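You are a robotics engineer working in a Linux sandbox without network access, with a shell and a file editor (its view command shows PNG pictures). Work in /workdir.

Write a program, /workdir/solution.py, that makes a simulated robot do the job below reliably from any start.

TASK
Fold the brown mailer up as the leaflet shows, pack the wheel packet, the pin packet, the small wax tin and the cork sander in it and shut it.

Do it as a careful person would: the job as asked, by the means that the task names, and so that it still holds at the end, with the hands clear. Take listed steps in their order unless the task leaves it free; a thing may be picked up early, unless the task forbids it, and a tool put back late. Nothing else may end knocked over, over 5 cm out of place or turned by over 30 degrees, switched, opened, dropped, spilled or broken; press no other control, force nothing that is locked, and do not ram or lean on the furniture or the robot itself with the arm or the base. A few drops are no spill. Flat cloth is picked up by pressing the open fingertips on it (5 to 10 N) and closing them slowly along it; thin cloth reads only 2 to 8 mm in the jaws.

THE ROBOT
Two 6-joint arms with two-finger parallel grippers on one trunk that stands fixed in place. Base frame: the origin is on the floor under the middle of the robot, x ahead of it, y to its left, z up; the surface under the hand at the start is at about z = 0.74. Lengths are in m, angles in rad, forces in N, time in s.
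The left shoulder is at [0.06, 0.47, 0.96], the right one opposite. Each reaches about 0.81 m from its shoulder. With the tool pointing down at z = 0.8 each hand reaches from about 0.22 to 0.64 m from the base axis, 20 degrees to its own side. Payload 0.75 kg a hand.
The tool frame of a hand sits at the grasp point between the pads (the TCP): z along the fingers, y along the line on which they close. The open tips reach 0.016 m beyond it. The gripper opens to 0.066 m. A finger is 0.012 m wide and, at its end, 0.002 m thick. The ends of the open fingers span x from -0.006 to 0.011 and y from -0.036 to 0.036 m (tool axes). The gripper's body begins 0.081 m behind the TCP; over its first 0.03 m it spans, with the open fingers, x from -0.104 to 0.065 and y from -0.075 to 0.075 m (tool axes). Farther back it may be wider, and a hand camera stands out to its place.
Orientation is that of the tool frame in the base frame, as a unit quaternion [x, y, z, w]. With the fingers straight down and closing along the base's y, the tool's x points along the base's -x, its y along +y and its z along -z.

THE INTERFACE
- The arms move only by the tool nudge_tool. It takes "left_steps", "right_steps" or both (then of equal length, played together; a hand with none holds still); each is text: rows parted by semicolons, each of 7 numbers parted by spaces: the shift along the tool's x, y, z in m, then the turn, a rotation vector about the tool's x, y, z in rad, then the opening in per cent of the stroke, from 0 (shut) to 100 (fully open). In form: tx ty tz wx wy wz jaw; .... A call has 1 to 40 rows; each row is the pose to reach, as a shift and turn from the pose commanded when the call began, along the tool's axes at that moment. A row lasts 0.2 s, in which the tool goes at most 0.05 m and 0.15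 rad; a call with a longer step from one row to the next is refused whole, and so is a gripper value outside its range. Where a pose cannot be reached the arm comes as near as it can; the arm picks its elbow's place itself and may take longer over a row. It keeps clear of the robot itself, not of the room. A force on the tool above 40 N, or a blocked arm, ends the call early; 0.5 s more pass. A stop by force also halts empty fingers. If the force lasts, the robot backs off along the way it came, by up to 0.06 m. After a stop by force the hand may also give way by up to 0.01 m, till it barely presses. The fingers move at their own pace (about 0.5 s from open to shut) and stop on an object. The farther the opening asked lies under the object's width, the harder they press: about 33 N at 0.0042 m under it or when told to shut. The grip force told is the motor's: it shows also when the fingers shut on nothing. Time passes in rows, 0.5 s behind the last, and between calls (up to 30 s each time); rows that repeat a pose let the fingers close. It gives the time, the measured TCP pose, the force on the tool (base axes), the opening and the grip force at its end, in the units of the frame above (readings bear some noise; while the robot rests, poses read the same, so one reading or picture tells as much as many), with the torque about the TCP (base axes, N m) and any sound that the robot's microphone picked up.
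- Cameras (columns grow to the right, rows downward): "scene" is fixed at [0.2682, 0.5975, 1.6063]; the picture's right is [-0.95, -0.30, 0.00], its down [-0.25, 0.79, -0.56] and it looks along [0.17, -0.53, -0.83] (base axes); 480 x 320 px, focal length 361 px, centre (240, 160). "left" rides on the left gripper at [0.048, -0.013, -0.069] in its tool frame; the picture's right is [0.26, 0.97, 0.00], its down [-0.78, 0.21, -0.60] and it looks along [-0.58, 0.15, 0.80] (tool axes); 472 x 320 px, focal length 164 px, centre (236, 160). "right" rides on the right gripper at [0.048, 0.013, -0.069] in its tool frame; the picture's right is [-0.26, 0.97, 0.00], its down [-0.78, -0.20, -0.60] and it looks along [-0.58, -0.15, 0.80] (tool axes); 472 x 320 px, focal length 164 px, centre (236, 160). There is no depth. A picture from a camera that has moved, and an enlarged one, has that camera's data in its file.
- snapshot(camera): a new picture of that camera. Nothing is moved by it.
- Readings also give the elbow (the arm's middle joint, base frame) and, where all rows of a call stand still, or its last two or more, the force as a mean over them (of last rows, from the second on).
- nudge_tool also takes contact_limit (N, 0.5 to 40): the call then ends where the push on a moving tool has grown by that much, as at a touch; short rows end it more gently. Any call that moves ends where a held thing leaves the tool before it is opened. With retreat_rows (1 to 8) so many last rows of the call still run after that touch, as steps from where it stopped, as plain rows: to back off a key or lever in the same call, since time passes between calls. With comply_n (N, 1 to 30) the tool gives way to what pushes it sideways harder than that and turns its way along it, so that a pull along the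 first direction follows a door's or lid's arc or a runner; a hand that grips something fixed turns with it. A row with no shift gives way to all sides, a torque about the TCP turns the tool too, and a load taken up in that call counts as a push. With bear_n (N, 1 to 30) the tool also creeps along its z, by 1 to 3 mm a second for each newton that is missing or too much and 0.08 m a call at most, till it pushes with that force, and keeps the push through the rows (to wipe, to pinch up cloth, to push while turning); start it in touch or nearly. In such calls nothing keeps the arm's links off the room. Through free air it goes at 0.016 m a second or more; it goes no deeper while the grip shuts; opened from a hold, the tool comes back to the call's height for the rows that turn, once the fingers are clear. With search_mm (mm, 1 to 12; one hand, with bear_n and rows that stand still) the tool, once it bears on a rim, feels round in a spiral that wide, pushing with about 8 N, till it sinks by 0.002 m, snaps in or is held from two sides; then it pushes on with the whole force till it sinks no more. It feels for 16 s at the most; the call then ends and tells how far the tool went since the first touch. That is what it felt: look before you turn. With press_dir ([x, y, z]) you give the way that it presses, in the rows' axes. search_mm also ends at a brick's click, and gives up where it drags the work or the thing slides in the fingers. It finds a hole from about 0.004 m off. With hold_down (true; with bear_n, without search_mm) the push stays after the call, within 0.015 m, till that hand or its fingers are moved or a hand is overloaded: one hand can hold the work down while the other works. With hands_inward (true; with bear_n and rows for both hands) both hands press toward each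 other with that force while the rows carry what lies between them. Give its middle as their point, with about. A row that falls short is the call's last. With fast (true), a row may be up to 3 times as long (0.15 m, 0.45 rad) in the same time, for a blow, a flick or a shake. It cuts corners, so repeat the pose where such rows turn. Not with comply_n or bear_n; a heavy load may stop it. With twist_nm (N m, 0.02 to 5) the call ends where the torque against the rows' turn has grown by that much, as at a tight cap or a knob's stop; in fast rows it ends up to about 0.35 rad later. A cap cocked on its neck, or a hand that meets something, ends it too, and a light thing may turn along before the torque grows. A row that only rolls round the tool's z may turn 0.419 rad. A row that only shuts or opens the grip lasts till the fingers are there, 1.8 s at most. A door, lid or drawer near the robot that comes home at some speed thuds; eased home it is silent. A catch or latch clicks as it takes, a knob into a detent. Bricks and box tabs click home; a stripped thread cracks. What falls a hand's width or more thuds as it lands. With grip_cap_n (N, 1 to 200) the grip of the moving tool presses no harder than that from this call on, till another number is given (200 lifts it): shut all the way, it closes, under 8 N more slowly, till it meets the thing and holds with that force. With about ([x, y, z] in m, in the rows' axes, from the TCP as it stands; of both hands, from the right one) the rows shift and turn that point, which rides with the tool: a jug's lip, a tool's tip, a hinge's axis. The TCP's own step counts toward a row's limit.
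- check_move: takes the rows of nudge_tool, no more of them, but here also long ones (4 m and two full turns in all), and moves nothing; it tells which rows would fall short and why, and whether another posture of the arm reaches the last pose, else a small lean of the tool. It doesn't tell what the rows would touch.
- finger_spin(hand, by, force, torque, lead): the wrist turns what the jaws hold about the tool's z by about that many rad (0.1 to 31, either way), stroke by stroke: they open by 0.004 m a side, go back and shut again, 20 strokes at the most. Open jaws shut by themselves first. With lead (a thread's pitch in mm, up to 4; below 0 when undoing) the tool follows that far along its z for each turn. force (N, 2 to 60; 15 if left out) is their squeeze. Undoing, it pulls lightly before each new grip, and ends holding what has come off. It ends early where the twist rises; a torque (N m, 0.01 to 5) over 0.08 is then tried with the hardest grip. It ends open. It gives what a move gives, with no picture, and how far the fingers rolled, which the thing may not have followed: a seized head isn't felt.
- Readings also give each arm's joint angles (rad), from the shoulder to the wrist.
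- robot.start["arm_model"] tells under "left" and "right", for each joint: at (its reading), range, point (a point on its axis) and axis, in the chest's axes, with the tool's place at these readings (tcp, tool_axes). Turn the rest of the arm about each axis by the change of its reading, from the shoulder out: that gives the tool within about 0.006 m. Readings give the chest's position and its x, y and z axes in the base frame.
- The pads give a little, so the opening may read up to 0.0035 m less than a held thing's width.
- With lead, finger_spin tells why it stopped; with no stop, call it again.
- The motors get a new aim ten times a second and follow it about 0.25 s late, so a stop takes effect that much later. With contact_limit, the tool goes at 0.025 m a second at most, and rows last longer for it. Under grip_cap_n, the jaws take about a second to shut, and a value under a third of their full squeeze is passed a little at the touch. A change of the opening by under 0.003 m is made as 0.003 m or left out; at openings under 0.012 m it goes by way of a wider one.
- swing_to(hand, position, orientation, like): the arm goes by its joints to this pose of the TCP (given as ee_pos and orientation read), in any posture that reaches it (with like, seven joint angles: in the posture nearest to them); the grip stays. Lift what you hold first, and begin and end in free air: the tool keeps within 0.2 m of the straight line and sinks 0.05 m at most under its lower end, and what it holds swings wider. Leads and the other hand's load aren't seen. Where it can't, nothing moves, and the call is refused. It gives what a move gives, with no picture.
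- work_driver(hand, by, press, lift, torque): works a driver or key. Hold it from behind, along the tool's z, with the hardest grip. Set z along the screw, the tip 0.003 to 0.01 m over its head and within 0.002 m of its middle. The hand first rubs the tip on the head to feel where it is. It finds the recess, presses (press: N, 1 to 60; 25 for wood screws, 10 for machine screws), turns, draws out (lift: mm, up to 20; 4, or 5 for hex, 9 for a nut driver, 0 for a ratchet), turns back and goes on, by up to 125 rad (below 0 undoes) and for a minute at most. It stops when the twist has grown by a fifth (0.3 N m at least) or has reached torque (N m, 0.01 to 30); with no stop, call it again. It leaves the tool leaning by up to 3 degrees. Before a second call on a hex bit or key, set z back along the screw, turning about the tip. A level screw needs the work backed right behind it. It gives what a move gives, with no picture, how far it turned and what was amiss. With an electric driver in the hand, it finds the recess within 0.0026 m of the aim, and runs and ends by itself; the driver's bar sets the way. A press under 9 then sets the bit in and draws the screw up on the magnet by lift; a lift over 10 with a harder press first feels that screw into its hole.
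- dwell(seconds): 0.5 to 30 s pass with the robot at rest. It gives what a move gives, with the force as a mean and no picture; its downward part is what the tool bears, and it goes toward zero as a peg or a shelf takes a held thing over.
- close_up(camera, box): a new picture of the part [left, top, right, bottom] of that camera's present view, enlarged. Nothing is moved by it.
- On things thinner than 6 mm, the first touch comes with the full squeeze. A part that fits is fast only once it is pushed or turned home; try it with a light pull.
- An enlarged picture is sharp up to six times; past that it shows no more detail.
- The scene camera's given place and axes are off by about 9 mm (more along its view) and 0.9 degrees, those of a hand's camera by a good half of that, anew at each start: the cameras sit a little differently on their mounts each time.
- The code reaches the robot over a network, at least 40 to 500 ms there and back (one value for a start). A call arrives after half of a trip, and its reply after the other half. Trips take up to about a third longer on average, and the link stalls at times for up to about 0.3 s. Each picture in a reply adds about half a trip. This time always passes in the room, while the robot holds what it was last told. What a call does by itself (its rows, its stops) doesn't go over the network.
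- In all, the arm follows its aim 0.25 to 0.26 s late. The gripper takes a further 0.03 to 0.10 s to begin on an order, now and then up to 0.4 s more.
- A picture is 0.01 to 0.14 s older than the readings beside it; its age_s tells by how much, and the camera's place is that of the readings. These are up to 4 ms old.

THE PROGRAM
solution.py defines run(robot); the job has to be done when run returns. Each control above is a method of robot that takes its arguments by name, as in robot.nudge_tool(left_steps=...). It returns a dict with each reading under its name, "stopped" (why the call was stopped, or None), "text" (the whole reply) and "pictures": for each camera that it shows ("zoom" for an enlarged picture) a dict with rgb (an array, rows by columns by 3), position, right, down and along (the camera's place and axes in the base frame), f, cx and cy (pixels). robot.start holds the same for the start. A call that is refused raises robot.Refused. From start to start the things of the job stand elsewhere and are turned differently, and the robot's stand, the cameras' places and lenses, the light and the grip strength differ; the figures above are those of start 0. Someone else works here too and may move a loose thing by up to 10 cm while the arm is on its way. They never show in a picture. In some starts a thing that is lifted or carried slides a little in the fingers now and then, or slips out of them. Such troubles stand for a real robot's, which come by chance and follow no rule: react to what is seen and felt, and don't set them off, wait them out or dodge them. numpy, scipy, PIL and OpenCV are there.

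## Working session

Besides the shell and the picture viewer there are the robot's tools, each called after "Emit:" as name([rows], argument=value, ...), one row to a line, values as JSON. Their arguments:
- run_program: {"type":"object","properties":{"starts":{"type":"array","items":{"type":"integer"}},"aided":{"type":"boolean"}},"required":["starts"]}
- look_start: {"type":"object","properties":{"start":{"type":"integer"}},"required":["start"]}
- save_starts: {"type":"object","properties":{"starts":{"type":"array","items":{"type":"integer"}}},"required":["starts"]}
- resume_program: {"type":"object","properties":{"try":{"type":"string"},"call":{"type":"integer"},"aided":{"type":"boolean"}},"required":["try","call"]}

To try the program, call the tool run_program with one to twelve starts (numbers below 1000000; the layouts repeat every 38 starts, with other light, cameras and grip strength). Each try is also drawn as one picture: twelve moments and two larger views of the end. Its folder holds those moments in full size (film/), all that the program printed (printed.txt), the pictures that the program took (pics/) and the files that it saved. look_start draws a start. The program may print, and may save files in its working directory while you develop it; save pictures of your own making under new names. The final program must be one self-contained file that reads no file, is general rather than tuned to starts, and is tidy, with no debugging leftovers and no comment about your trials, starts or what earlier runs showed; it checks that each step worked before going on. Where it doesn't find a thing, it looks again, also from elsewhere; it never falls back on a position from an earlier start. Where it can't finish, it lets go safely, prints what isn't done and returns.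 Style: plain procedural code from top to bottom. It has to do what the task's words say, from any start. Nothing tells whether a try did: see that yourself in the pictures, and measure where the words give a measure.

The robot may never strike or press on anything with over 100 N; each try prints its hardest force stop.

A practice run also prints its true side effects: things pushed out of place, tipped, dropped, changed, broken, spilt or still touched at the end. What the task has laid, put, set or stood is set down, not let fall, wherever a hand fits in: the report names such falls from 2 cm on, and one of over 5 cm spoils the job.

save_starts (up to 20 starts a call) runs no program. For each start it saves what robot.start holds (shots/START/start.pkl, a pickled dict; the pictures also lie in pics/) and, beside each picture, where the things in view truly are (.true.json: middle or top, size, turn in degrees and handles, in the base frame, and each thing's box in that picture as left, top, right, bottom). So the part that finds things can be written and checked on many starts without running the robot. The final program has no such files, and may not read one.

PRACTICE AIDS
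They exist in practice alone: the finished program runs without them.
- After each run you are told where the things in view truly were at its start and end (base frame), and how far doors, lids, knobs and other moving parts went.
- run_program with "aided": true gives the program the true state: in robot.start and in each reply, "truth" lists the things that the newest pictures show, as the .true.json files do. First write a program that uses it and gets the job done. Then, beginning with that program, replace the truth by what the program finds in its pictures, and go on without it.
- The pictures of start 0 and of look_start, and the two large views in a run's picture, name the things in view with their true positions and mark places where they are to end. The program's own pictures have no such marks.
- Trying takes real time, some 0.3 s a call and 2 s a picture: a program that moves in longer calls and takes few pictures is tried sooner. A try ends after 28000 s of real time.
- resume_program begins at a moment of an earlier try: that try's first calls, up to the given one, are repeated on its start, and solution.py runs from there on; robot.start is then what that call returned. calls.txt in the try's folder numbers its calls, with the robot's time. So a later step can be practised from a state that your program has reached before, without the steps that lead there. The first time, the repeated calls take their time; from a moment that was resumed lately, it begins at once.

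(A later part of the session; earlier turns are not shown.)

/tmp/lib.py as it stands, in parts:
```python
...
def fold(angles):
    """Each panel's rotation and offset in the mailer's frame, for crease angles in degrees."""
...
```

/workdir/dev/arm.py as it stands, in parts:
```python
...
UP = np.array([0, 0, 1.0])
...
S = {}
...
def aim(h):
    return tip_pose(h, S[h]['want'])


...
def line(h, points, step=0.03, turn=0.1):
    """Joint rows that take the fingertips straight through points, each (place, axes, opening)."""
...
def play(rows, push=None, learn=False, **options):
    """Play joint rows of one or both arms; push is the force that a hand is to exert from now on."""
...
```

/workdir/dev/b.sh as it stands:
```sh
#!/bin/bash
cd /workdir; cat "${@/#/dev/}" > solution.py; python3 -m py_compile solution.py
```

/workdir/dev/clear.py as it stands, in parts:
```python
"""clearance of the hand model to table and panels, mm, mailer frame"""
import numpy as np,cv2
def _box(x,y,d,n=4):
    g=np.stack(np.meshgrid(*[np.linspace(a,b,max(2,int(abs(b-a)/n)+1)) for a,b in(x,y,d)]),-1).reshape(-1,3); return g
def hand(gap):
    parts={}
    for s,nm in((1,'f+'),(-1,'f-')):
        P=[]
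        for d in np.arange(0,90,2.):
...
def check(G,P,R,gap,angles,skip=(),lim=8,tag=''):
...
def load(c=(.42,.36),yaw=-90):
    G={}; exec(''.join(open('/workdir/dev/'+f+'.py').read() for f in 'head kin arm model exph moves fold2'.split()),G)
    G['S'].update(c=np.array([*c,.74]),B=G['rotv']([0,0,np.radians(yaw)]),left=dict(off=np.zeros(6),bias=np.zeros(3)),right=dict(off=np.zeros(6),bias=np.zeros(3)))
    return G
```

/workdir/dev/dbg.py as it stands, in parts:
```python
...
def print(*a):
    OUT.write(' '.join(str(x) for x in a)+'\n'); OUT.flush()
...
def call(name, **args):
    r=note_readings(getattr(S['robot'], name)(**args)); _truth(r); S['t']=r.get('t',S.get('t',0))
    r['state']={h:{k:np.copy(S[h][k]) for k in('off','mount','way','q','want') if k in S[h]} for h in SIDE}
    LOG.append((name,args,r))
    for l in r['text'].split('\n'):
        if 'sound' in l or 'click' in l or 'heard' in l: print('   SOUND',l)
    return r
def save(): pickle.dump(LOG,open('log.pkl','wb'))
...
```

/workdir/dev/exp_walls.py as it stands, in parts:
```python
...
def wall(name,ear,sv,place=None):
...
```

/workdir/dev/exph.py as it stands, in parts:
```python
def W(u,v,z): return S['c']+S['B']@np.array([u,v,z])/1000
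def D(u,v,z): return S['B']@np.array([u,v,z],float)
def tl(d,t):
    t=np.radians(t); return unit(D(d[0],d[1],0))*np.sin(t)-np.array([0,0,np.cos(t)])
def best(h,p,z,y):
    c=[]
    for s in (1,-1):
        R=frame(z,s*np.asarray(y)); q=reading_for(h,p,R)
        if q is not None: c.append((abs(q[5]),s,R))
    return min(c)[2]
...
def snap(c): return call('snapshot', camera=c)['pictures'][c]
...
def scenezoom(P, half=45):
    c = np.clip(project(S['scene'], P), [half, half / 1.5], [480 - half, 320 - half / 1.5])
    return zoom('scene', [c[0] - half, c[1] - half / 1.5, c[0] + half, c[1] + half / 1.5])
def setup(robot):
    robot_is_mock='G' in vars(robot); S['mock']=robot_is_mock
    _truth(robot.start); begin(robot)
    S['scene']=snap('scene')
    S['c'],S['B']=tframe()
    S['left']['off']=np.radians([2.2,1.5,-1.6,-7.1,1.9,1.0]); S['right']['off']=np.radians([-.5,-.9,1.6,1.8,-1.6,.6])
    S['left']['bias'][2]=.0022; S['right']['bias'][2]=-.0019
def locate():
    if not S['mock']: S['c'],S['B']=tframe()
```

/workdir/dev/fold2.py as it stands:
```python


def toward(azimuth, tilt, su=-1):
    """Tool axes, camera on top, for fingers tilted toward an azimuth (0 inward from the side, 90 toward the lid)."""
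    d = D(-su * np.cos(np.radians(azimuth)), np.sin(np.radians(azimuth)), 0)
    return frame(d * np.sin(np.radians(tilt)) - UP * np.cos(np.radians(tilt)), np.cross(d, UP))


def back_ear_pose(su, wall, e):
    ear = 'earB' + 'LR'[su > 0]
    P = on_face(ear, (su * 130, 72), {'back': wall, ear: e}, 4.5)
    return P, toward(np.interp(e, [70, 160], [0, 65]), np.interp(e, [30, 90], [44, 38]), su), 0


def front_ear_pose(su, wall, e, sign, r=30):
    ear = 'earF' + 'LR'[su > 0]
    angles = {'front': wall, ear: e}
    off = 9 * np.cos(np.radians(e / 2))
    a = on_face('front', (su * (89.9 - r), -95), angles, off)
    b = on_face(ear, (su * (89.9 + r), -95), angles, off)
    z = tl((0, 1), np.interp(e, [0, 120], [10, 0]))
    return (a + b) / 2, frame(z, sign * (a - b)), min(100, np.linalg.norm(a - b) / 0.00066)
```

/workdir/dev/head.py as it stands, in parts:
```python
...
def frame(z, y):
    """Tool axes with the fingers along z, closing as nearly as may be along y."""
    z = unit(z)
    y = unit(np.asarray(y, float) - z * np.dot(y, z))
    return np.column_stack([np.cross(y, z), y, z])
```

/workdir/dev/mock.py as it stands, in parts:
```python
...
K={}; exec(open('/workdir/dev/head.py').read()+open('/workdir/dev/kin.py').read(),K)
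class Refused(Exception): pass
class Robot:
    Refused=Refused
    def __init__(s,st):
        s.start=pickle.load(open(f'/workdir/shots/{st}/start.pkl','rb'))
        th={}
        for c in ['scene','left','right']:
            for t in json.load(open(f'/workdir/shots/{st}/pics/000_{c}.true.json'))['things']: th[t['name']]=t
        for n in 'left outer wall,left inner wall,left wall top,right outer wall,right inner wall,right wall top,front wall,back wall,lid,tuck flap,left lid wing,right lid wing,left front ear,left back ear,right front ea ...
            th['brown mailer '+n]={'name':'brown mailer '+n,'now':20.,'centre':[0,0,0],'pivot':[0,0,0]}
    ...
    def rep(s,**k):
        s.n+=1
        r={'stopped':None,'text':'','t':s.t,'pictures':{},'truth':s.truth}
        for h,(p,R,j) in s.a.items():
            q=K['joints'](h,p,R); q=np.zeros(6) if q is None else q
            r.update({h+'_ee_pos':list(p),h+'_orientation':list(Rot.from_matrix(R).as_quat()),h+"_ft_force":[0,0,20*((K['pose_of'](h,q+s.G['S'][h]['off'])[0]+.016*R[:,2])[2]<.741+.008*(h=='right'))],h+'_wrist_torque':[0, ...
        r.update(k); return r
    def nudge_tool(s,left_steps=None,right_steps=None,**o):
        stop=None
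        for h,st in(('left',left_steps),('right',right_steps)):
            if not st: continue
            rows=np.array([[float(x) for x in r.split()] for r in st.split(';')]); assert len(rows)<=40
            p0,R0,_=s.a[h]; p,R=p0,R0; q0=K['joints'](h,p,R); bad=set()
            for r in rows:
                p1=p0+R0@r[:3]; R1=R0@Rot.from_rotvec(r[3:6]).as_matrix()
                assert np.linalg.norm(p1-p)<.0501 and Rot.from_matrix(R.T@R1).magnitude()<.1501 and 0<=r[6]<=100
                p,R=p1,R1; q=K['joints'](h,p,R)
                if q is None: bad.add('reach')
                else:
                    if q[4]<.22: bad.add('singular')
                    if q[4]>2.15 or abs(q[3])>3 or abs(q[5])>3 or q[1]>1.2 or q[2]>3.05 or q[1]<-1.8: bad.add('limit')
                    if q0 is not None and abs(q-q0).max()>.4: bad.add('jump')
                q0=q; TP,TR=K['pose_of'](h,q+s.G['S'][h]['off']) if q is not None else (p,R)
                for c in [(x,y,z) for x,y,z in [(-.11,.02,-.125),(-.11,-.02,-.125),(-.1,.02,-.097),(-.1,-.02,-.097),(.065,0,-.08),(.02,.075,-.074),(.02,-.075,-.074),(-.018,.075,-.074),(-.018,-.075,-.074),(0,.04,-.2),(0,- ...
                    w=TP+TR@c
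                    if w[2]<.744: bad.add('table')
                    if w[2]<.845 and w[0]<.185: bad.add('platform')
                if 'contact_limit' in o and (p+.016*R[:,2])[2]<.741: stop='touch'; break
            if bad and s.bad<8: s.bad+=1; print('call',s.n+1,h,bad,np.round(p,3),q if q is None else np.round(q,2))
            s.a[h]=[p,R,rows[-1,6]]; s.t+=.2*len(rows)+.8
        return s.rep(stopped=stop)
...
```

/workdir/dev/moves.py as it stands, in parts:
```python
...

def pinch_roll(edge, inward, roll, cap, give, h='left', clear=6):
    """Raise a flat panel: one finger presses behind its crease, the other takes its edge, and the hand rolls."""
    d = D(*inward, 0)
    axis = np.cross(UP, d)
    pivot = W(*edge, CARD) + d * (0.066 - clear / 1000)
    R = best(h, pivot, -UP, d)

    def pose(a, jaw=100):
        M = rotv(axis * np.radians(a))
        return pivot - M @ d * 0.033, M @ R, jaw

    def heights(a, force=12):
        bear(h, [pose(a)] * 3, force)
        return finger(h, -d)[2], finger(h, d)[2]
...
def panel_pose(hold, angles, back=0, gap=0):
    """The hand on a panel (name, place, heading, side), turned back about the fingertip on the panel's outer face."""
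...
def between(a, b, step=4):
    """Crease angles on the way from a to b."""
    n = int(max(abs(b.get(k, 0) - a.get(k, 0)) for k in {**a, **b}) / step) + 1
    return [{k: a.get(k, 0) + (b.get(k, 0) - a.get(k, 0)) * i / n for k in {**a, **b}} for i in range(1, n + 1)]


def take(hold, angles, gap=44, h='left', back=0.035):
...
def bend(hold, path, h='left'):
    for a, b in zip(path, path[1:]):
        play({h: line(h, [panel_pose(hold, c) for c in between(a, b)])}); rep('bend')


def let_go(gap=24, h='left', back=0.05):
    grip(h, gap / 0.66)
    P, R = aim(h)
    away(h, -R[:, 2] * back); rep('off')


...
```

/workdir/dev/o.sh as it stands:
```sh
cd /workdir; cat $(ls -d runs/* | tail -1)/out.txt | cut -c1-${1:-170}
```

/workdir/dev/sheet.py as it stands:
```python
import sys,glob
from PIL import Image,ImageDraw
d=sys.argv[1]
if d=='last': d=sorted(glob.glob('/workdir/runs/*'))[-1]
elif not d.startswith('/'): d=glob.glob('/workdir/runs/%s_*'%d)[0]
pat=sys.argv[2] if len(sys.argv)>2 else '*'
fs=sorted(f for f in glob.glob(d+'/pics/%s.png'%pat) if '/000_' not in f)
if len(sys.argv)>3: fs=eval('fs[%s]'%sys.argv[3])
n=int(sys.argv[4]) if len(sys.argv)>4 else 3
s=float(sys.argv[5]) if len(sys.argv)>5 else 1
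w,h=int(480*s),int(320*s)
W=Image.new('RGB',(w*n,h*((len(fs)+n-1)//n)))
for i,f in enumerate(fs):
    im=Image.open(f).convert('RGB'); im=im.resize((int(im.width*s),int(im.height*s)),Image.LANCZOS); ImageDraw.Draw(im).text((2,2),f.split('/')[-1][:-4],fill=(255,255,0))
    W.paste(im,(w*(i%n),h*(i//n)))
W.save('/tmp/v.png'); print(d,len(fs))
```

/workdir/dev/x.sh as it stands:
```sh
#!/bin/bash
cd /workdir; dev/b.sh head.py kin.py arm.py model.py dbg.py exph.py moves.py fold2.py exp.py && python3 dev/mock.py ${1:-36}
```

Emit:
resume_program(try="040_start36", call=179, aided=true)

```text
start 36: the program ran to its end; ended at 381 s after 36 calls; force stops 0; side effects: post box right inner is still touched; picture: runs/041_start36/film.png
truly, at the start (base frame, m): brown mailer middle [0.33, 0.13, 0.741], turned -84.0 degrees; wheel packet middle [0.423, -0.206, 0.765], turned -6.0 degrees; brown mailer inside top [0.334, 0.13, 0.743], turned -84.0 degrees; pin packet middle [0.421, -0.278, 0.765], turned 7.0 degrees; small wax tin middle [0.329, -0.206, 0.765], turned -90.0 degrees; cork sander middle [0.329, -0.278, 0.765], turned -12.0 degrees; goods board middle [0.375, -0.24, 0.748], turned -90.0 degrees; brown mailer right outer wall middle [0.343, 0.008, 0.741], turned to -0.0 degrees (shut 90.0, open 0.0); brown mailer right back ear middle [0.426, 0.024, 0.741], turned to 0.0 degrees (shut 90.0, open 0.0); brown mailer back wall middle [0.416, 0.139, 0.741], turned to -0.0 degrees (shut 90.0, open 0.0); brown mailer right wall top middle [0.346, -0.024, 0.741], turned to 0.0 degrees (shut 90.0, open 0.0); brown mailer right front ear middle [0.258, 0.007, 0.741], turned to -0.0 degrees (shut 90.0, open 0.0); brown mailer front wall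 middle [0.246, 0.121, 0.741], turned to 0.0 degrees (shut 90.0, open 0.0); brown mailer right inner wall middle [0.35, -0.056, 0.741], turned to 0.0 degrees (shut 90.0, open 0.0); brown mailer right lid wing middle [0.51, 0.045, 0.741], turned to 0.0 degrees (shut 90.0, open 0.0); brown mailer lid middle [0.499, 0.147, 0.741], turned to -0.0 degrees (shut 90.0, open 0.0)
truly, at the end (base frame, m): brown mailer middle [0.423, 0.308, 0.742], turned -106.0 degrees; wheel packet middle [0.423, -0.206, 0.765], turned -6.0 degrees; brown mailer inside top [0.426, 0.307, 0.743], turned -106.0 degrees; pin packet middle [0.421, -0.278, 0.765], turned 7.0 degrees; small wax tin middle [0.329, -0.206, 0.765], turned -90.0 degrees; cork sander middle [0.329, -0.278, 0.765], turned -12.0 degrees; brown mailer right inner wall middle [0.372, 0.128, 0.741], turned to 0.3 degrees (shut 90.0, open 0.0); brown mailer right wall top middle [0.381, 0.159, 0.741], turned to -0.3 degrees (shut 90.0, open 0.0); brown mailer right outer wall middle [0.39, 0.19, 0.741], turned to -0.0 degrees (shut 90.0, open 0.0); brown mailer right back ear middle [0.457, 0.179, 0.767], turned to -9.7 degrees (shut 90.0, open 0.0); brown mailer right front ear middle [0.325, 0.217, 0.767], turned to -20.9 degrees (shut 90.0, open 0.0); brown mailer left front ear middle [0.412, 0.405, 0.773], turned to 87.1 degrees (shut 90.0, open 0.0); brown mailer front wall middle [0.364, 0.324, 0.77], turned to 81.0 degrees (shut 90.0, open 0.0); brown mailer left back ear middle [0.486, 0.386, 0.775], turned to 83.3 degrees (shut 90.0, open 0.0); brown mailer left lid wing middle [0.533, 0.384, 0.852], turned to 0.1 degrees (shut 90.0, open 0.0); brown mailer right lid wing middle [0.477, 0.185, 0.852], turned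 to 0.9 degrees (shut 90.0, open 0.0)
truly, parts that move: brown mailer right outer wall turns from 90 (shut) to 0 (open) degrees: -0 at the start, -0 to 0.8 on the way, -0 at the end; brown mailer right back ear turns from 90 (shut) to 0 (open) degrees: 0 at the start, -9.8 to 1.2 on the way, -9.7 at the end; brown mailer back wall turns from 90 (shut) to 0 (open) degrees: -0 at the start, -0.5 to 147.6 on the way, 75.2 at the end; brown mailer right wall top turns from 90 (shut) to 0 (open) degrees: 0 at the start, -0.3 to 0.6 on the way, -0.3 at the end; brown mailer right front ear turns from 90 (shut) to 0 (open) degrees: -0 at the start, -21 to 0.8 on the way, -20.9 at the end; brown mailer front wall turns from 90 (shut) to 0 (open) degrees: 0 at the start, -0.4 to 153.2 on the way, 81 at the end; brown mailer right inner wall turns from 90 (shut) to 0 (open) degrees: 0 at the start, 0 to 0.6 on the way, 0.3 at the end; brown mailer right lid wing turns from 90 (shut) to 0 (open) degrees: 0 at the start, 0 to 1 on the way, 0.9 at the end
```

```bash
cd /workdir; dev/o.sh; python3 dev/sheet.py last '*zoom*' 0:4 2 1.2
```

```text
#15 held r [182.6   1.6   6.7] F [11. -2. 16.] g65.9 | box [-5.  2.  2.] -104.0 0 earBR=-10 earFL=-1 wingR=1
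#18 behind l [-126.8   77.3   10. ] F [-1.  2.  1.] g0.0 | box [-1. -0.  2.] -104.0 0 back=75 earBL=5 earBR=-10
#19 ear 60 l [-116.2   29.    23.5] F [-3.  5. -3.] g0.0 | box [-1. -0.  2.] -104.0 0 earBL=67 earBR=-10 earFL=-1
#20 ear 110 l [-83.2  22.3  24.3] F [-4.  4. -4.] g0.0 | box [-1.  1.  2.] -104.0 0 back=78 earBL=116 earBR=-10 earFL=-1
#21 ear 140 l [-62.7  29.9  22. ] F [-1.  4. -4.] g0.0 | box [-1.  1.  2.] -104.0 0 back=76 earBL=141 earBR=-10 earFL=-1 front=89
#22 ear 160 l [-53.7  40.1  19.9] F [-2.  4. -5.] g0.0 | box [-1.  1.  1.] -105.0 0 back=75 earBL=156 earBR=-10 earFL=-1 front=89
#24 back l [-109.3   24.8   24.8] F [ 3. -6.  2.] g0.0 | box [-1.  1.  1.] -105.0 0 earBL=83 earBR=-10 earFL=-1
#25 off l [-155.8   24.8   77.3] F [ 1. -1. -3.] g0.0 | box [-2.  0.  1.] -105.0 0 earBL=83 earBR=-10 earFR=-21
#28 before l [-90.1 -66.6  40.3] F [ 0. -5.  1.] g60.1 | box [-2.  0.  1.] -105.0 0 earBL=83 earBR=-10 earFL=-1 earFR=-21 front=89
#29 ear 60 l [-89.  -51.8  41.4] F [-4. -8.  3.] g63.6 | box [-2.  1.  3.] -105.0 1 earBL=83 earBR=-10 earFL=47 earFR=-21 front=96 outerL=-3 outerR=1 topL=2
#30 ear 110 l [-73.8 -44.1  41.7] F [-1. -4.  2.] g45.5 | box [-1.  6.  2.] -106.0 0 earBL=83 earBR=-10 earFL=122 earFR=-21 front=91 outerL=-2 topL=1
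#31 ear 140 l [-64.7 -48.   40.5] F [-0.  5. -2.] g28.6 | box [-1.  6.  2.] -106.0 0 earBL=83 earBR=-10 earFL=147 earFR=-21 front=81 topL=1
#32 ear 160 l [-61.5 -51.2  40.3] F [-1.  5. -2.] g16.2 | box [-1.  6.  2.] -106.0 0 earBL=83 earBR=-10 earFL=164 earFR=-21 front=82 topL=1
#34 back l [-84.9 -49.5  40.5] F [-0.  6. -2.] g59.6 | box [-2.  6.  2.] -106.0 0 earBL=83 earBR=-10 earFL=87 earFR=-21 front=81 topL=1
#35 off l [-84.5 -48.7 121.4] F [ 0. -1. -4.] g59.6 | box [-2.  6.  2.] -106.0 0 earBL=83 earBR=-10 earFL=87 earFR=-21 front=81
/workdir/runs/041_start36 3
```

View /tmp/v.png

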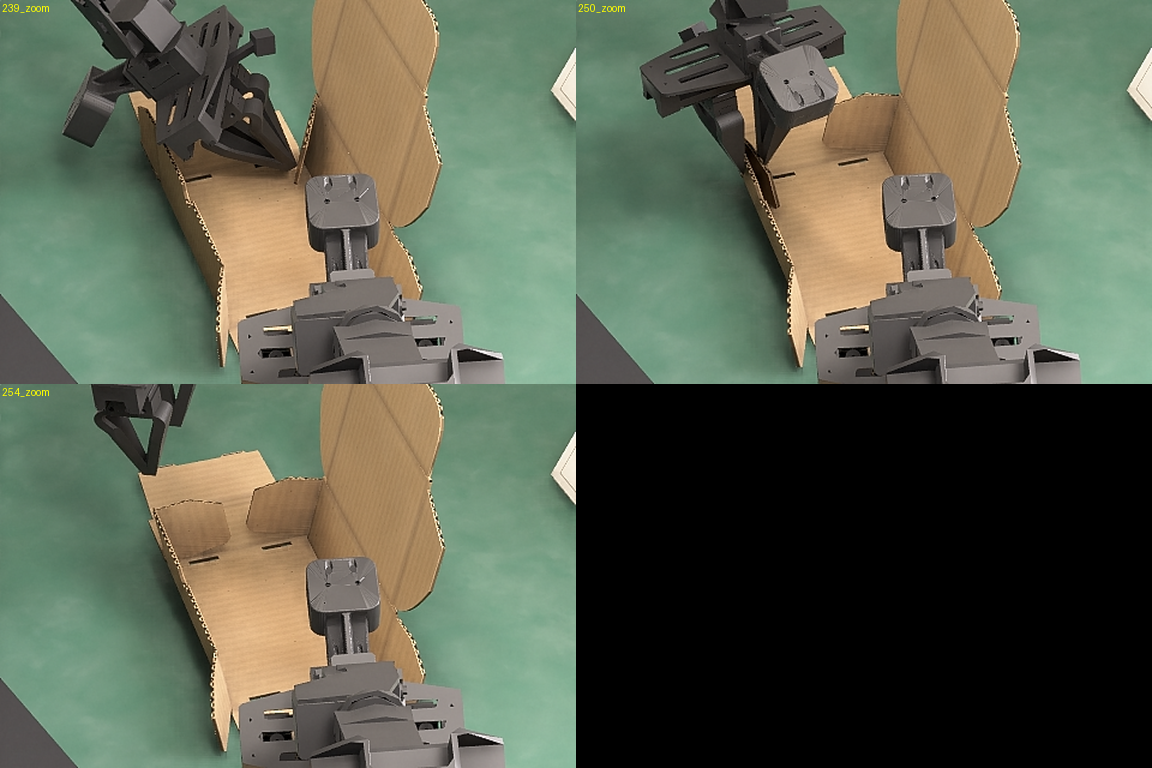

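```bash
cd /workdir/dev
cat >> fold2.py <<'E'


def chain(su, outer, top, inner):
    t = 'LR'[su > 0]
    return {'outer' + t: outer, 'top' + t: top, 'inner' + t: inner}


def wrap_pose(su, outer, rest, sign, lean=10, v=0, r=40):
    """One fingertip on the inner wall, which stands at rest degrees to the outer wall; the other finger behind the outer wall."""
    angles = chain(su, outer, rest / 2, rest / 2)
    M, t = fold(angles)['inner' + 'LR'[su > 0]]
    b = M @ [su * (158 + r), v, 0] + t
    tilt = np.radians(np.interp(outer + rest, [110, 150, 180, 210, 235], [48, 42, 30, 12, 0]))
    y = np.array([-su * np.cos(tilt), 0, np.sin(tilt)])
    gap = min(66, (95.5 - su * b[0]) / np.cos(tilt))
    z = np.array([-su * np.sin(tilt), np.tan(np.radians(lean)), -np.cos(tilt)])
    return W(*(b - y * gap / 2)), frame(D(*z), sign * D(*y)), gap / 0.66
E
cat > feas.py <<'E'
"""station search: joint margins of a hand path given in the mailer frame"""
import sys; sys.path.insert(0,'/workdir/dev')
from clear import *
CORN=np.array([(-.112,.02,-.113),(-.112,-.02,-.113),(-.112,.02,-.155),(-.112,-.02,-.155),(.063,0,-.09),(.063,0,-.11),(0,.075,-.09),(0,-.075,-.09),(0,.075,-.115),(0,-.075,-.115),(0,.04,-.25),(0,-.04,-.25),(.04,0,-.25),(-.04,0,-.25)])
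def margins(G,poses,h='left'):
    Q=[G['reading_for'](h,P,R) for P,R,_ in poses]
    if any(q is None for q in Q): return None
    Q=np.array(Q); X=np.concatenate([P+CORN@R.T for P,R,_ in poses])
    return dict(q4=Q[:,4].min(),q5=abs(Q[:,5]).max(),q3=abs(Q[:,3]).max(),jump=abs(np.diff(Q,axis=0)).max(),q1=Q[:,1].max(),q2=Q[:,2].max(),x=X[:,0].max(),plat=np.maximum(X[:,0]-.175,X[:,2]-.83).min())
def ok(m): return m is not None and m['q4']>.3 and m['q5']<2.85 and m['q3']<2.8 and m['jump']<1.5 and m['q1']<1.12 and m['q2']<2.95 and m['x']<.605 and m['plat']>.02
def table(G,make,yaws,xs=(.30,.33,.36,.39,.42,.45),y=.31,h='left'):
    for yaw in yaws:
        row=''
        for x in xs:
            G['S'].update(c=np.array([x,y,.74]),B=G['rotv']([0,0,np.radians(yaw)]))
            m=margins(G,make(),h)
            row+=' %-8s'%('reach' if m is None else 'OK' if ok(m) else ''.join(k for k,b in(('s',m['q4']<=.3),('5',m['q5']>=2.85 or m['jump']>=1.5),('3',m['q3']>=2.8),('1',m['q1']>=1.12),('2',m['q2']>=2.95),('x',m['x']>=.605),('p',m['plat']<=.02)) if b))
        print('%5d'%yaw,row)
E
cat > /tmp/c.py <<'E'
import sys; sys.path.insert(0,'/workdir/dev')
from feas import *
G=load()
WR=[(46,40),(70,45),(88,55),(90,70),(90,90),(90,110),(90,130),(90,150),(90,165),(90,180)]
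FG=[(0,0,42),(0,12,55),(0,25,65),(30,20,50),(60,14,35),(88,8,20)]
for sign in(1,-1):
  for lean in ((10,) if sign==1 else (10,)):
    G=load((.4,.31),-105)
    print('wrap',sign,lean,'camera toward lid' if G['wrap_pose'](-1,90,180,sign)[1][:,0]@G['D'](0,1,0)>0 else 'lump toward lid')
    table(G,lambda:[G['wrap_pose'](-1,o,r,sign,lean) for o,r in WR],range(-45,-181,-15))
    hold=('innerL',(-190,-25),(1,.17),sign)
    G=load((.4,.31),-105)
    print('grip',sign,G['panel_pose'](hold,G['chain'](-1,88,0,0))[1][:,0]@G['D'](0,1,0))
    table(G,lambda:[G['panel_pose'](hold,G['chain'](-1,*a)) for a in FG],range(-45,-181,-15))
E
python3 /tmp/c.py
```

```text
wrap 1 10 camera toward lid
  -45  reach    reach    reach    s532     s5       s5      
  -60  reach    s5       s5       s5       s5       s5      
  -75  s5       s5       s5       5        5        5       
  -90  s5       s5       5        5        5        5       
 -105  s5       s5       5        5        5        5       
 -120  OK       OK       OK       OK       OK       OK      
 -135  OK       OK       OK       OK       x        x       
 -150  OK       OK       x        x        x        reach   
 -165  x        x        x        x        reach    reach   
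 -180  x        x        x        reach    reach    reach   
grip 1 0.9858558466698175
  -45  reach    reach    reach    reach    reach    s5p     
  -60  reach    reach    5p       5p       5p       s5p     
  -75  s5p      s5p      5p       5p       5p       5       
  -90  s5p      s5p      5        5        5        5       
 -105  5        5        5        5        5        5       
 -120  5        5        5        5        5        5x      
 -135  5        5        5        5x       51x      51x     
 -150  5x       5x       51x      51x      reach    reach   
 -165  sx       s1x      reach    reach    reach    reach   
 -180  s1x      reach    reach    reach    reach    reach   
wrap -1 10 lump toward lid
  -45  reach    reach    reach    s52      s5       s5      
  -60  reach    s        s        s        s        s       
  -75  s        s        s        OK       OK       OK      
  -90  s        s        OK       OK       OK       OK      
 -105  s        OK       OK       OK       OK       OK      
 -120  OK       OK       OK       OK       x        x       
 -135  OK       OK       OK       x        x        x       
 -150  OK       OK       x        x        x        reach   
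 -165  x        x        x        x        reach    reach   
 -180  x        x        x        reach    reach    reach   
grip -1 -0.9858558466698175
  -45  reach    reach    reach    reach    s52p     s5      
  -60  reach    reach    5p       5p       5        5       
  -75  s5p      s5p      5p       5        OK       OK      
  -90  sp       OK       OK       OK       OK       OK      
 -105  OK       OK       OK       OK       OK       OK      
 -120  OK       OK       OK       OK       x        x       
 -135  OK       OK       x        x        1x       1x      
 -150  x        x        1x       1x       reach    reach   
 -165  sx       s1x      reach    reach    reach    reach   
 -180  s1x      reach    reach    reach    reach    reach   
```

```bash
cd /workdir/dev; cp exp.py exp_ears.py; cat > exp.py <<'E'
def pic(u=-80): scenezoom(W(u,0,30),50)
def rehold():
    play({'right': line('right', [(aim('right')[0], aim('right')[1], 100)] * 4)}, bear_n=16, press_dir=(S['right']['cmd'][1].T @ -UP).tolist(), hold_down=True)
def lift(name,e,d):
    for n in (0,1):
        pinch_roll(e,d,(34,40)[n],(5,3)[n],(.007,.010)[n]); locate()
FG=[(0,0,42),(0,25,65),(30,20,50),(88,8,20)]
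WR=[(46,40),(70,45),(88,55),(90,70),(90,90),(90,110),(90,130),(90,150),(90,165),(90,180)]
def run(robot):
    setup(robot)
    try:
        rehold(); locate()
        lift('innerL',(-213.5,0),(1,0)); pic(-140)
        hold=('innerL',(-190,-25),(1,.17),-1)
        take(hold,chain(-1,0,0,42),40)
        bend(hold,[chain(-1,*a) for a in FG]); pic()
        let_go(40); pic()
    finally:
        save()
E
cd ..; BOX=.423,.308,-106 dev/x.sh; tail -3 runs/041_start36/calls.txt | cut -c1-100
cat > /tmp/c.py <<'E'
import sys; sys.path.insert(0,'/workdir/dev')
from feas import *
G=load((.423,.308),-106)
base={'back':75,'front':81,'earBL':85,'earFL':85}
hold=('innerL',(-190,-25),(1,.17),-1)
for a in [(0,0,42),(0,25,65),(30,20,50),(60,14,35),(88,8,20)]:
    A={**base,**G['chain'](-1,*a)}; P,R,_=G['panel_pose'](hold,A); check(G,P,R,3,A,skip=['innerL'],tag=a,lim=12)
for o,r in [(46,40),(70,45),(88,55),(90,70),(90,90),(90,110),(90,130),(90,150),(90,165),(90,180)]:
    A={**base,**G['chain'](-1,o,r/2,r/2)}; P,R,j=G['wrap_pose'](-1,o,r,-1,15,-5); check(G,P,R,j*.66,A,skip=[],tag=(o,r,round(j*.66)),lim=6)
E
python3 /tmp/c.py
```

```text
ok 36 54 calls 85 s
213 378.4 s nudge_tool
214 380.3 s nudge_tool
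215 380.5 s close_up
(0, 0, 42) q [-0.4  0.8  1.7  0.8  1.3 -1.1]
(0, 25, 65) q [-0.   0.4  2.1  0.1  0.5 -0.4]
(30, 20, 50) q [ 0.1  0.3  2.1 -0.3  0.6  0.1]
(60, 14, 35) q [ 0.3  0.2  2.1 -0.5  0.7  0.4]
(88, 8, 20) q [ 0.5  0.2  2.1 -0.7  0.8  0.6]
(46, 40, -67) q [-0.3  0.5  1.9  0.9  1.2 -1. ] f-/innerL 0
(70, 45, -3) q [-0.2  0.5  1.9  0.9  1.2 -1. ] f+/innerL 0 f-/innerL 0
(88, 55, 47) q [-0.2  0.5  2.   1.   1.  -1. ] f+/outerL 0 f+/topL 0 f-/innerL 0
(90, 70, 55) q [-0.1  0.4  2.   0.9  0.9 -1. ] f+/outerL 0 f+/earFL 0 f-/innerL 0
(90, 90, 54) q [-0.1  0.4  2.1  0.9  0.8 -1. ] f+/outerL 0 f+/earFL 0 f-/innerL 0
(90, 110, 48) q [ 0.   0.4  2.1  0.7  0.6 -0.8] f+/outerL 0 f+/earFL 0 f-/innerL 0
(90, 130, 40) q [ 0.1  0.3  2.1  0.4  0.4 -0.5] f+/outerL 1 f+/earFL 0 f-/innerL 0
(90, 150, 30) q [ 0.2  0.4  2.2  0.1  0.4 -0.1] f+/outerL 1 f+/topL 5 f+/earFL 0 f-/innerL 0
(90, 165, 21) q [ 0.2  0.4  2.2  0.1  0.3 -0.1] f+/outerL 1 f+/topL 5 f+/earFL 0 f-/innerL 0
(90, 180, 10) q [ 0.2  0.4  2.2  0.1  0.3 -0.2] f+/outerL 1 f+/topL 6 f+/earFL 0 f-/topL 5 f-/innerL 0
```

```bash
cd /workdir/dev; sed -i 's|    gap = min(66, (95.5 - su \* b\[0\]) / np.cos(tilt))|    gap = min(66, (95.5 - su * b[0]) / np.cos(tilt) + 4 * (90 - outer))|' fold2.py; python3 /tmp/c.py | tail -10 | head -4; cd ..; BOX=.423,.308,-106 dev/x.sh
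```

```text
(46, 40, 66) q [-0.4  0.6  1.8  0.9  1.2 -1.1] f-/innerL 0
(70, 45, 66) q [-0.3  0.5  1.9  0.9  1.2 -1.1] f-/innerL 0
(88, 55, 55) q [-0.2  0.5  2.   1.   1.  -1. ] f+/outerL 4 f+/earFL 6 f-/innerL 0
(90, 70, 55) q [-0.1  0.4  2.   0.9  0.9 -1. ] f+/outerL 0 f+/earFL 0 f-/innerL 0
ok 36 54 calls 85 s
```

Emit:
resume_program(try="041_start36", call=215, aided=true)

```text
start 36: the program crashed; ended at 426 s after 40 calls; force stops 0; side effects: post box right inner is still touched; picture: runs/042_start36/film.png
truly, at the start (base frame, m): brown mailer middle [0.33, 0.13, 0.741], turned -84.0 degrees; wheel packet middle [0.423, -0.206, 0.765], turned -6.0 degrees; brown mailer inside top [0.334, 0.13, 0.743], turned -84.0 degrees; pin packet middle [0.421, -0.278, 0.765], turned 7.0 degrees; small wax tin middle [0.329, -0.206, 0.765], turned -90.0 degrees; cork sander middle [0.329, -0.278, 0.765], turned -12.0 degrees; goods board middle [0.375, -0.24, 0.748], turned -90.0 degrees; brown mailer right outer wall middle [0.343, 0.008, 0.741], turned to -0.0 degrees (shut 90.0, open 0.0); brown mailer right back ear middle [0.426, 0.024, 0.741], turned to 0.0 degrees (shut 90.0, open 0.0); brown mailer back wall middle [0.416, 0.139, 0.741], turned to -0.0 degrees (shut 90.0, open 0.0); brown mailer right wall top middle [0.346, -0.024, 0.741], turned to 0.0 degrees (shut 90.0, open 0.0); brown mailer right front ear middle [0.258, 0.007, 0.741], turned to -0.0 degrees (shut 90.0, open 0.0); brown mailer front wall middle [0.246, 0.121, 0.741], turned to 0.0 degrees (shut 90.0, open 0.0); brown mailer right inner wall middle [0.35, -0.056, 0.741], turned to 0.0 degrees (shut 90.0, open 0.0); brown mailer right lid wing middle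 [0.51, 0.045, 0.741], turned to 0.0 degrees (shut 90.0, open 0.0); brown mailer lid middle [0.499, 0.147, 0.741], turned to -0.0 degrees (shut 90.0, open 0.0)
truly, at the end (base frame, m): brown mailer middle [0.431, 0.319, 0.742], turned -106.0 degrees; wheel packet middle [0.423, -0.206, 0.765], turned -6.0 degrees; brown mailer inside top [0.435, 0.318, 0.743], turned -106.0 degrees; pin packet middle [0.421, -0.278, 0.765], turned 7.0 degrees; small wax tin middle [0.329, -0.206, 0.765], turned -90.0 degrees; cork sander middle [0.329, -0.278, 0.765], turned -12.0 degrees; brown mailer right inner wall middle [0.379, 0.14, 0.741], turned to 0.3 degrees (shut 90.0, open 0.0); brown mailer left inner wall middle [0.484, 0.498, 0.742], turned to 0.0 degrees (shut 90.0, open 0.0); brown mailer right wall top middle [0.388, 0.17, 0.741], turned to -0.2 degrees (shut 90.0, open 0.0); brown mailer left wall top middle [0.475, 0.467, 0.742], turned to 0.4 degrees (shut 90.0, open 0.0); brown mailer right outer wall middle [0.397, 0.201, 0.741], turned to -0.0 degrees (shut 90.0, open 0.0); brown mailer left outer wall middle [0.466, 0.436, 0.741], turned to -0.0 degrees (shut 90.0, open 0.0); brown mailer left front ear middle [0.422, 0.417, 0.773], turned to 87.0 degrees (shut 90.0, open 0.0); brown mailer right back ear middle [0.464, 0.19, 0.767], turned to -9.7 degrees (shut 90.0, open 0.0); brown mailer right front ear middle [0.333, 0.23, 0.767], turned to -20.9 degrees (shut 90.0, open 0.0); brown mailer left back ear middle [0.496, 0.397, 0.775], turned to 83.2 degrees (shut 90.0, open 0.0)
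truly, parts that move: brown mailer right outer wall turns from 90 (shut) to 0 (open) degrees: -0 at the start, -0 to 0.8 on the way, -0 at the end; brown mailer right back ear turns from 90 (shut) to 0 (open) degrees: 0 at the start, -9.8 to 0 on the way, -9.7 at the end; brown mailer back wall turns from 90 (shut) to 0 (open) degrees: -0 at the start, -0 to 78.2 on the way, 75.3 at the end; brown mailer right wall top turns from 90 (shut) to 0 (open) degrees: 0 at the start, -0.2 to 0 on the way, -0.2 at the end; brown mailer right front ear turns from 90 (shut) to 0 (open) degrees: -0 at the start, -20.9 to -0 on the way, -20.9 at the end; brown mailer front wall turns from 90 (shut) to 0 (open) degrees: 0 at the start, 0 to 95.9 on the way, 81 at the end; brown mailer right inner wall turns from 90 (shut) to 0 (open) degrees: 0 at the start, 0 to 0.6 on the way, 0.3 at the end; brown mailer right lid wing turns from 90 (shut) to 0 (open) degrees: 0 at the start, 0 to 1 on the way, 0.9 at the end
Traceback (most recent call last):
  File "solution.py", line 565, in run
    take(hold,chain(-1,0,0,42),40)
    ~~~~^^^^^^^^^^^^^^^^^^^^^^^^^^
  File "solution.py", line 464, in take
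    if not 0.001 < S[h]['gap'] < 0.008: raise Trouble('missed')
                                        ^^^^^^^^^^^^^^^^^^^^^^^
<run_path>.Trouble: missed
```

```bash
cd /workdir; dev/o.sh 200; python3 dev/sheet.py last '*zoom*' 0:4 2 1.2
```

```text
   step 0.8
#20 off l [-177.6    0.5   38. ] F [-0. -0.  2.] g65.7 | box [-8.  3.  2.] -106.0 0 earBL=83 earBR=-10 earFL=87 earFR=-21 wingR=1
   step 0.5
#35 off l [-176.1   -2.8   37.3] F [-1. -0.  1.] g65.7 | box [-1.  1.  2.] -106.0 0 earBL=83 earBR=-10 earFL=87 earFR=-21 wingR=1
#39 at edge l [-183.6  -23.3   22.6] F [-4.  5. -3.] g40.7 | box [0. 0. 2.] -106.0 0 earBL=83 earBR=-10 earFL=87 earFR=-21 wingR=1
#40 gripped l [-182.8  -22.7   23.4] F [-5.  4. -4.] g0.0 | box [0. 0. 2.] -106.0 0 earBL=83 earBR=-10 earFL=87 earFR=-21 wingR=1
/workdir/runs/042_start36 2
```

```bash
cd /workdir/dev; python3 - <<'E'
s=open('exp.py').read()
s=s.replace("""    for n in (0,1):
        pinch_roll(e,d,(34,40)[n],(5,3)[n],(.007,.010)[n]); locate()
""","""    e=np.array(e,float)
    for n in (0,1):
        for _ in range(3):
            held=pinch_roll(e,d,(34,40)[n],(5,3)[n],(.007,.010)[n]); locate()
            if held: break
            e-=np.array(d)*3.5
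""").replace("lift('innerL',(-213.5,0),(1,0))","lift('innerL',(-217,0),(1,0))").replace("""    finally:""","""    except Trouble as e: print('TROUBLE',e)
    finally:""").replace("rehold(); locate()","rehold(); call('dwell',seconds=1); locate()")
open('exp.py','w').write(s)
E
cd ..; BOX=.423,.308,-106 dev/x.sh
```

```text
ok 36 55 calls 86 s
```

Emit:
resume_program(try="041_start36", call=215, aided=true)

```text
start 36: the program ran to its end; ended at 472 s after 56 calls; force stops 0; side effects: none; picture: runs/043_start36/film.png
truly, at the start (base frame, m): brown mailer middle [0.33, 0.13, 0.741], turned -84.0 degrees; wheel packet middle [0.423, -0.206, 0.765], turned -6.0 degrees; brown mailer inside top [0.334, 0.13, 0.743], turned -84.0 degrees; pin packet middle [0.421, -0.278, 0.765], turned 7.0 degrees; small wax tin middle [0.329, -0.206, 0.765], turned -90.0 degrees; cork sander middle [0.329, -0.278, 0.765], turned -12.0 degrees; goods board middle [0.375, -0.24, 0.748], turned -90.0 degrees; brown mailer right outer wall middle [0.343, 0.008, 0.741], turned to -0.0 degrees (shut 90.0, open 0.0); brown mailer right back ear middle [0.426, 0.024, 0.741], turned to 0.0 degrees (shut 90.0, open 0.0); brown mailer back wall middle [0.416, 0.139, 0.741], turned to -0.0 degrees (shut 90.0, open 0.0); brown mailer right wall top middle [0.346, -0.024, 0.741], turned to 0.0 degrees (shut 90.0, open 0.0); brown mailer right front ear middle [0.258, 0.007, 0.741], turned to -0.0 degrees (shut 90.0, open 0.0); brown mailer front wall middle [0.246, 0.121, 0.741], turned to 0.0 degrees (shut 90.0, open 0.0); brown mailer right inner wall middle [0.35, -0.056, 0.741], turned to 0.0 degrees (shut 90.0, open 0.0); brown mailer right lid wing middle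 [0.51, 0.045, 0.741], turned to 0.0 degrees (shut 90.0, open 0.0); brown mailer lid middle [0.499, 0.147, 0.741], turned to -0.0 degrees (shut 90.0, open 0.0)
truly, at the end (base frame, m): brown mailer middle [0.392, 0.35, 0.741], turned -129.0 degrees; wheel packet middle [0.423, -0.206, 0.765], turned -6.0 degrees; brown mailer inside top [0.395, 0.348, 0.743], turned -129.0 degrees; pin packet middle [0.421, -0.278, 0.765], turned 7.0 degrees; small wax tin middle [0.329, -0.206, 0.765], turned -90.0 degrees; cork sander middle [0.329, -0.278, 0.765], turned -12.0 degrees; brown mailer left inner wall middle [0.509, 0.496, 0.743], turned to 0.8 degrees (shut 90.0, open 0.0); brown mailer left wall top middle [0.489, 0.471, 0.742], turned to 0.6 degrees (shut 90.0, open 0.0); brown mailer left outer wall middle [0.469, 0.446, 0.742], turned to 0.7 degrees (shut 90.0, open 0.0); brown mailer right back ear middle [0.377, 0.216, 0.764], turned to -8.3 degrees (shut 90.0, open 0.0); brown mailer left front ear middle [0.421, 0.444, 0.773], turned to 86.9 degrees (shut 90.0, open 0.0); brown mailer right lid wing middle [0.413, 0.201, 0.842], turned to 0.8 degrees (shut 90.0, open 0.0); brown mailer left back ear middle [0.487, 0.393, 0.777], turned to 83.4 degrees (shut 90.0, open 0.0); brown mailer right inner wall middle [0.276, 0.205, 0.742], turned to 0.0 degrees (shut 90.0, open 0.0); brown mailer right wall top middle [0.296, 0.229, 0.742], turned to -0.1 degrees (shut 90.0, open 0.0); brown mailer right outer wall middle [0.316, 0.255, 0.742], turned to 0.2 degrees (shut 90.0, open 0.0)
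truly, parts that move: brown mailer right outer wall turns from 90 (shut) to 0 (open) degrees: -0 at the start, -0 to 0.2 on the way, 0.2 at the end; brown mailer right back ear turns from 90 (shut) to 0 (open) degrees: 0 at the start, -9.7 to 0 on the way, -8.3 at the end; brown mailer back wall turns from 90 (shut) to 0 (open) degrees: -0 at the start, -0 to -0 on the way, -0 at the end; brown mailer right wall top turns from 90 (shut) to 0 (open) degrees: 0 at the start, -0.3 to 0 on the way, -0.1 at the end; brown mailer right front ear turns from 90 (shut) to 0 (open) degrees: -0 at the start, -20.9 to -0 on the way, -20.8 at the end; brown mailer front wall turns from 90 (shut) to 0 (open) degrees: 0 at the start, 0 to 81 on the way, 81 at the end; brown mailer right inner wall turns from 90 (shut) to 0 (open) degrees: 0 at the start, 0 to 0.3 on the way, 0 at the end; brown mailer right lid wing turns from 90 (shut) to 0 (open) degrees: 0 at the start, 0 to 0.9 on the way, 0.8 at the end
```

```bash
cd /workdir; dev/o.sh 200 | sed 's/earBR=[-0-9]*//;s/earFR=[-0-9]*//;s/wingR=1//'; python3 dev/sheet.py last '*zoom*' 0:4 2 1.2
```

```text
   step 3.9
      A [-219.1    2.7   -4.4] B [-155.6    2.1   -1.3] [ 2. -3. 15.] g63.6 earBL=83  earFL=87  innerL=1 topL=1
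      A [-235.4   -5.4   35.6] B [-190.4    8.3    5.4] [-22.   5.  23.] g55.9 earBL=83  earFL=87 
#28 off l [-208.3    8.4   77.2] F [0. 0. 2.] g55.9 | box [-4.  3.  2.] -107.0 0 earBL=83  earFL=87 
   step 3.8
      A [-218.4    1.7   -4.3] B [-157.7    2.2   -1.2] [ 3. -7. 16.] g60.8 earBL=83  earFL=87 
      A [-188.5   -8.9   42. ] B [-152.3    7.     9.1] [ 3. -2. 24.] g51.4 earBL=107  earFL=87 innerL=1 outerL=2 
#51 off l [-168.    -0.3   55.6] F [ 1. -2.  2.] g51.9 | box [-17. -48.   1.] -129.0 0 earBL=83  earFL=87 innerL=1 wingL=-2 
#55 at edge l [-183.9  -24.2   24.3] F [-8.  5. -3.] g40.6 | box [0. 0. 1.] -129.0 0 earBL=83  earFL=87 innerL=1 
#56 gripped l [-183.4  -24.1   24.2] F [-7.  4. -4.] g0.0 | box [0. 0. 1.] -129.0 0 earBL=83  earFL=87 innerL=1 
TROUBLE missed
/workdir/runs/043_start36 2
```

```bash
cd /workdir/dev
python3 - <<'E'
s=open('mock.py').read()
s=s.replace("class Refused(Exception): pass","""from clear import hand
from functools import lru_cache
from matplotlib_free import inside_dist
@lru_cache(None)
def cloud(gap):
    H=hand(gap); H={k:(v[v[:,2]<-28] if k[0]=='f' else v) for k,v in H.items()}
    H={k:v[np.unique(np.round(v/7).astype(int),axis=0,return_index=True)[1]] for k,v in H.items()}
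    return np.concatenate(list(H.values())),np.concatenate([[k]*len(v) for k,v in H.items()])
def hits(G,P,R,gap,lim=5):
    S=G['S']
    if 'angles' not in S or 'c' not in S: return {}
    X,nm=cloud(int(gap/4)*4); X=X@(S['B'].T@R).T+S['B'].T@(P-S['c'])*1000; out={}
    if X[:,2].min()>240: return {}
    for n,(Rn,t) in G['fold'](S['angles']).items():
        L=(X-t)@Rn; i=np.where(np.abs(L[:,2]-1.5)<1.5+lim)[0]
        if not len(i): continue
        d=np.hypot(inside_dist(n,G['PANELS'][n][3],L[i,:2]),np.maximum(np.abs(L[i,2]-1.5)-2.5,0))
        if d.min()<lim: out[nm[i[d.argmin()]]+'/'+n]=round(float(d.min()))
    return out
class Refused(Exception): pass""")
s=s.replace("                if 'contact_limit' in o","""                for k,v in hits(s.G,TP+TR@[.0025,0,.016],TR,r[6]*.66).items(): near[k]=min(v,near.get(k,9))
                if 'contact_limit' in o""")
s=s.replace("bad=set()","bad=set(); near={}")
s=s.replace("            if bad and s.bad<8:","            if near: bad.add(' '.join('%s=%d'%k for k in near.items()))\n            if bad and s.bad<int(os.environ.get('N',12)):")
s=s.replace("print('call',s.n+1,h,bad,np.round(p,3),q if q is None else np.round(q,2))","print('call',s.n+1,h,where(),*bad,np.round(p,2),q if q is None else np.round(q,1))")
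s=s.replace("class Robot:","""def where():
    import traceback
    return '>'.join(f.name for f in traceback.extract_stack() if f.filename.endswith('solution.py') and f.name not in('run','play','call'))
class Robot:""")
open('mock.py','w').write(s)
open('matplotlib_free.py','w').write('''import numpy as np,cv2
_M={}
def inside_dist(n,poly,xy):
    if n not in _M:
        m=np.full((600,600),1,'u1'); cv2.fillPoly(m,[np.round(np.array(poly)+300).astype('i4')],0); _M[n]=cv2.distanceTransform(m,cv2.DIST_L2,5)
    k=np.clip(np.round(xy+300).astype(int),0,599); return _M[n][k[:,1],k[:,0]]
''')
s=open('moves.py').read()
s=s.replace("h='left', clear=6):","h='left', clear=6, lean=0):").replace("R = best(h, pivot, -UP, d)","R = best(h, pivot, tl((0, 1), lean), d)")
s=s.replace("""        play({h: line(h, [panel_pose(hold, c) for c in between(a, b)])}); rep('bend')""","""        S['angles'].update({k: np.nan for k in b})
        play({h: line(h, [panel_pose(hold, c) for c in between(a, b)])}); rep('bend')
        S['angles'].update(b)""")
open('moves.py','w').write(s)
s=open('exph.py').read()
s=s.replace("    S['scene']=snap('scene')","    S['scene']=snap('scene'); S['angles']={}")
open('exph.py','w').write(s)
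s=open('exp.py').read()
s=s.replace("(.007,.010)[n])","(.007,.010)[n],lean=10)").replace("(-217,0)","(-219,-29.6)").replace("        rehold();","        S['angles']={'back':75,'front':81,'earBL':83,'earFL':87}\n        rehold();")
open('exp.py','w').write(s)
E
sed -i 's/S\[.angles.\].update({k: np.nan for k in b})/S["angles"].update(b)/' moves.py
cd ..; BOX=.423,.308,-106 dev/x.sh
```

```text
call 22 left lift>pinch_roll>bear rail/earFL=1 rail/front=3 [0.43 0.49 0.77] [ 0.2  0.4  2.2 -1.1  0.6  0.9]
call 40 left lift>pinch_roll>bear rail/earFL=0 rail/front=3 [0.42 0.49 0.77] [ 0.3  0.5  2.2 -1.2  0.7  1.1]
call 50 left bend f-/innerL=0 [0.44 0.45 0.83] [ 0.1  0.2  2.2 -0.2  0.5  0. ]
call 51 left bend f-/innerL=0 f+/innerL=1 [0.41 0.39 0.84] [ 0.4  0.2  2.1 -0.6  0.8  0.6]
ok 36 55 calls 87 s
```

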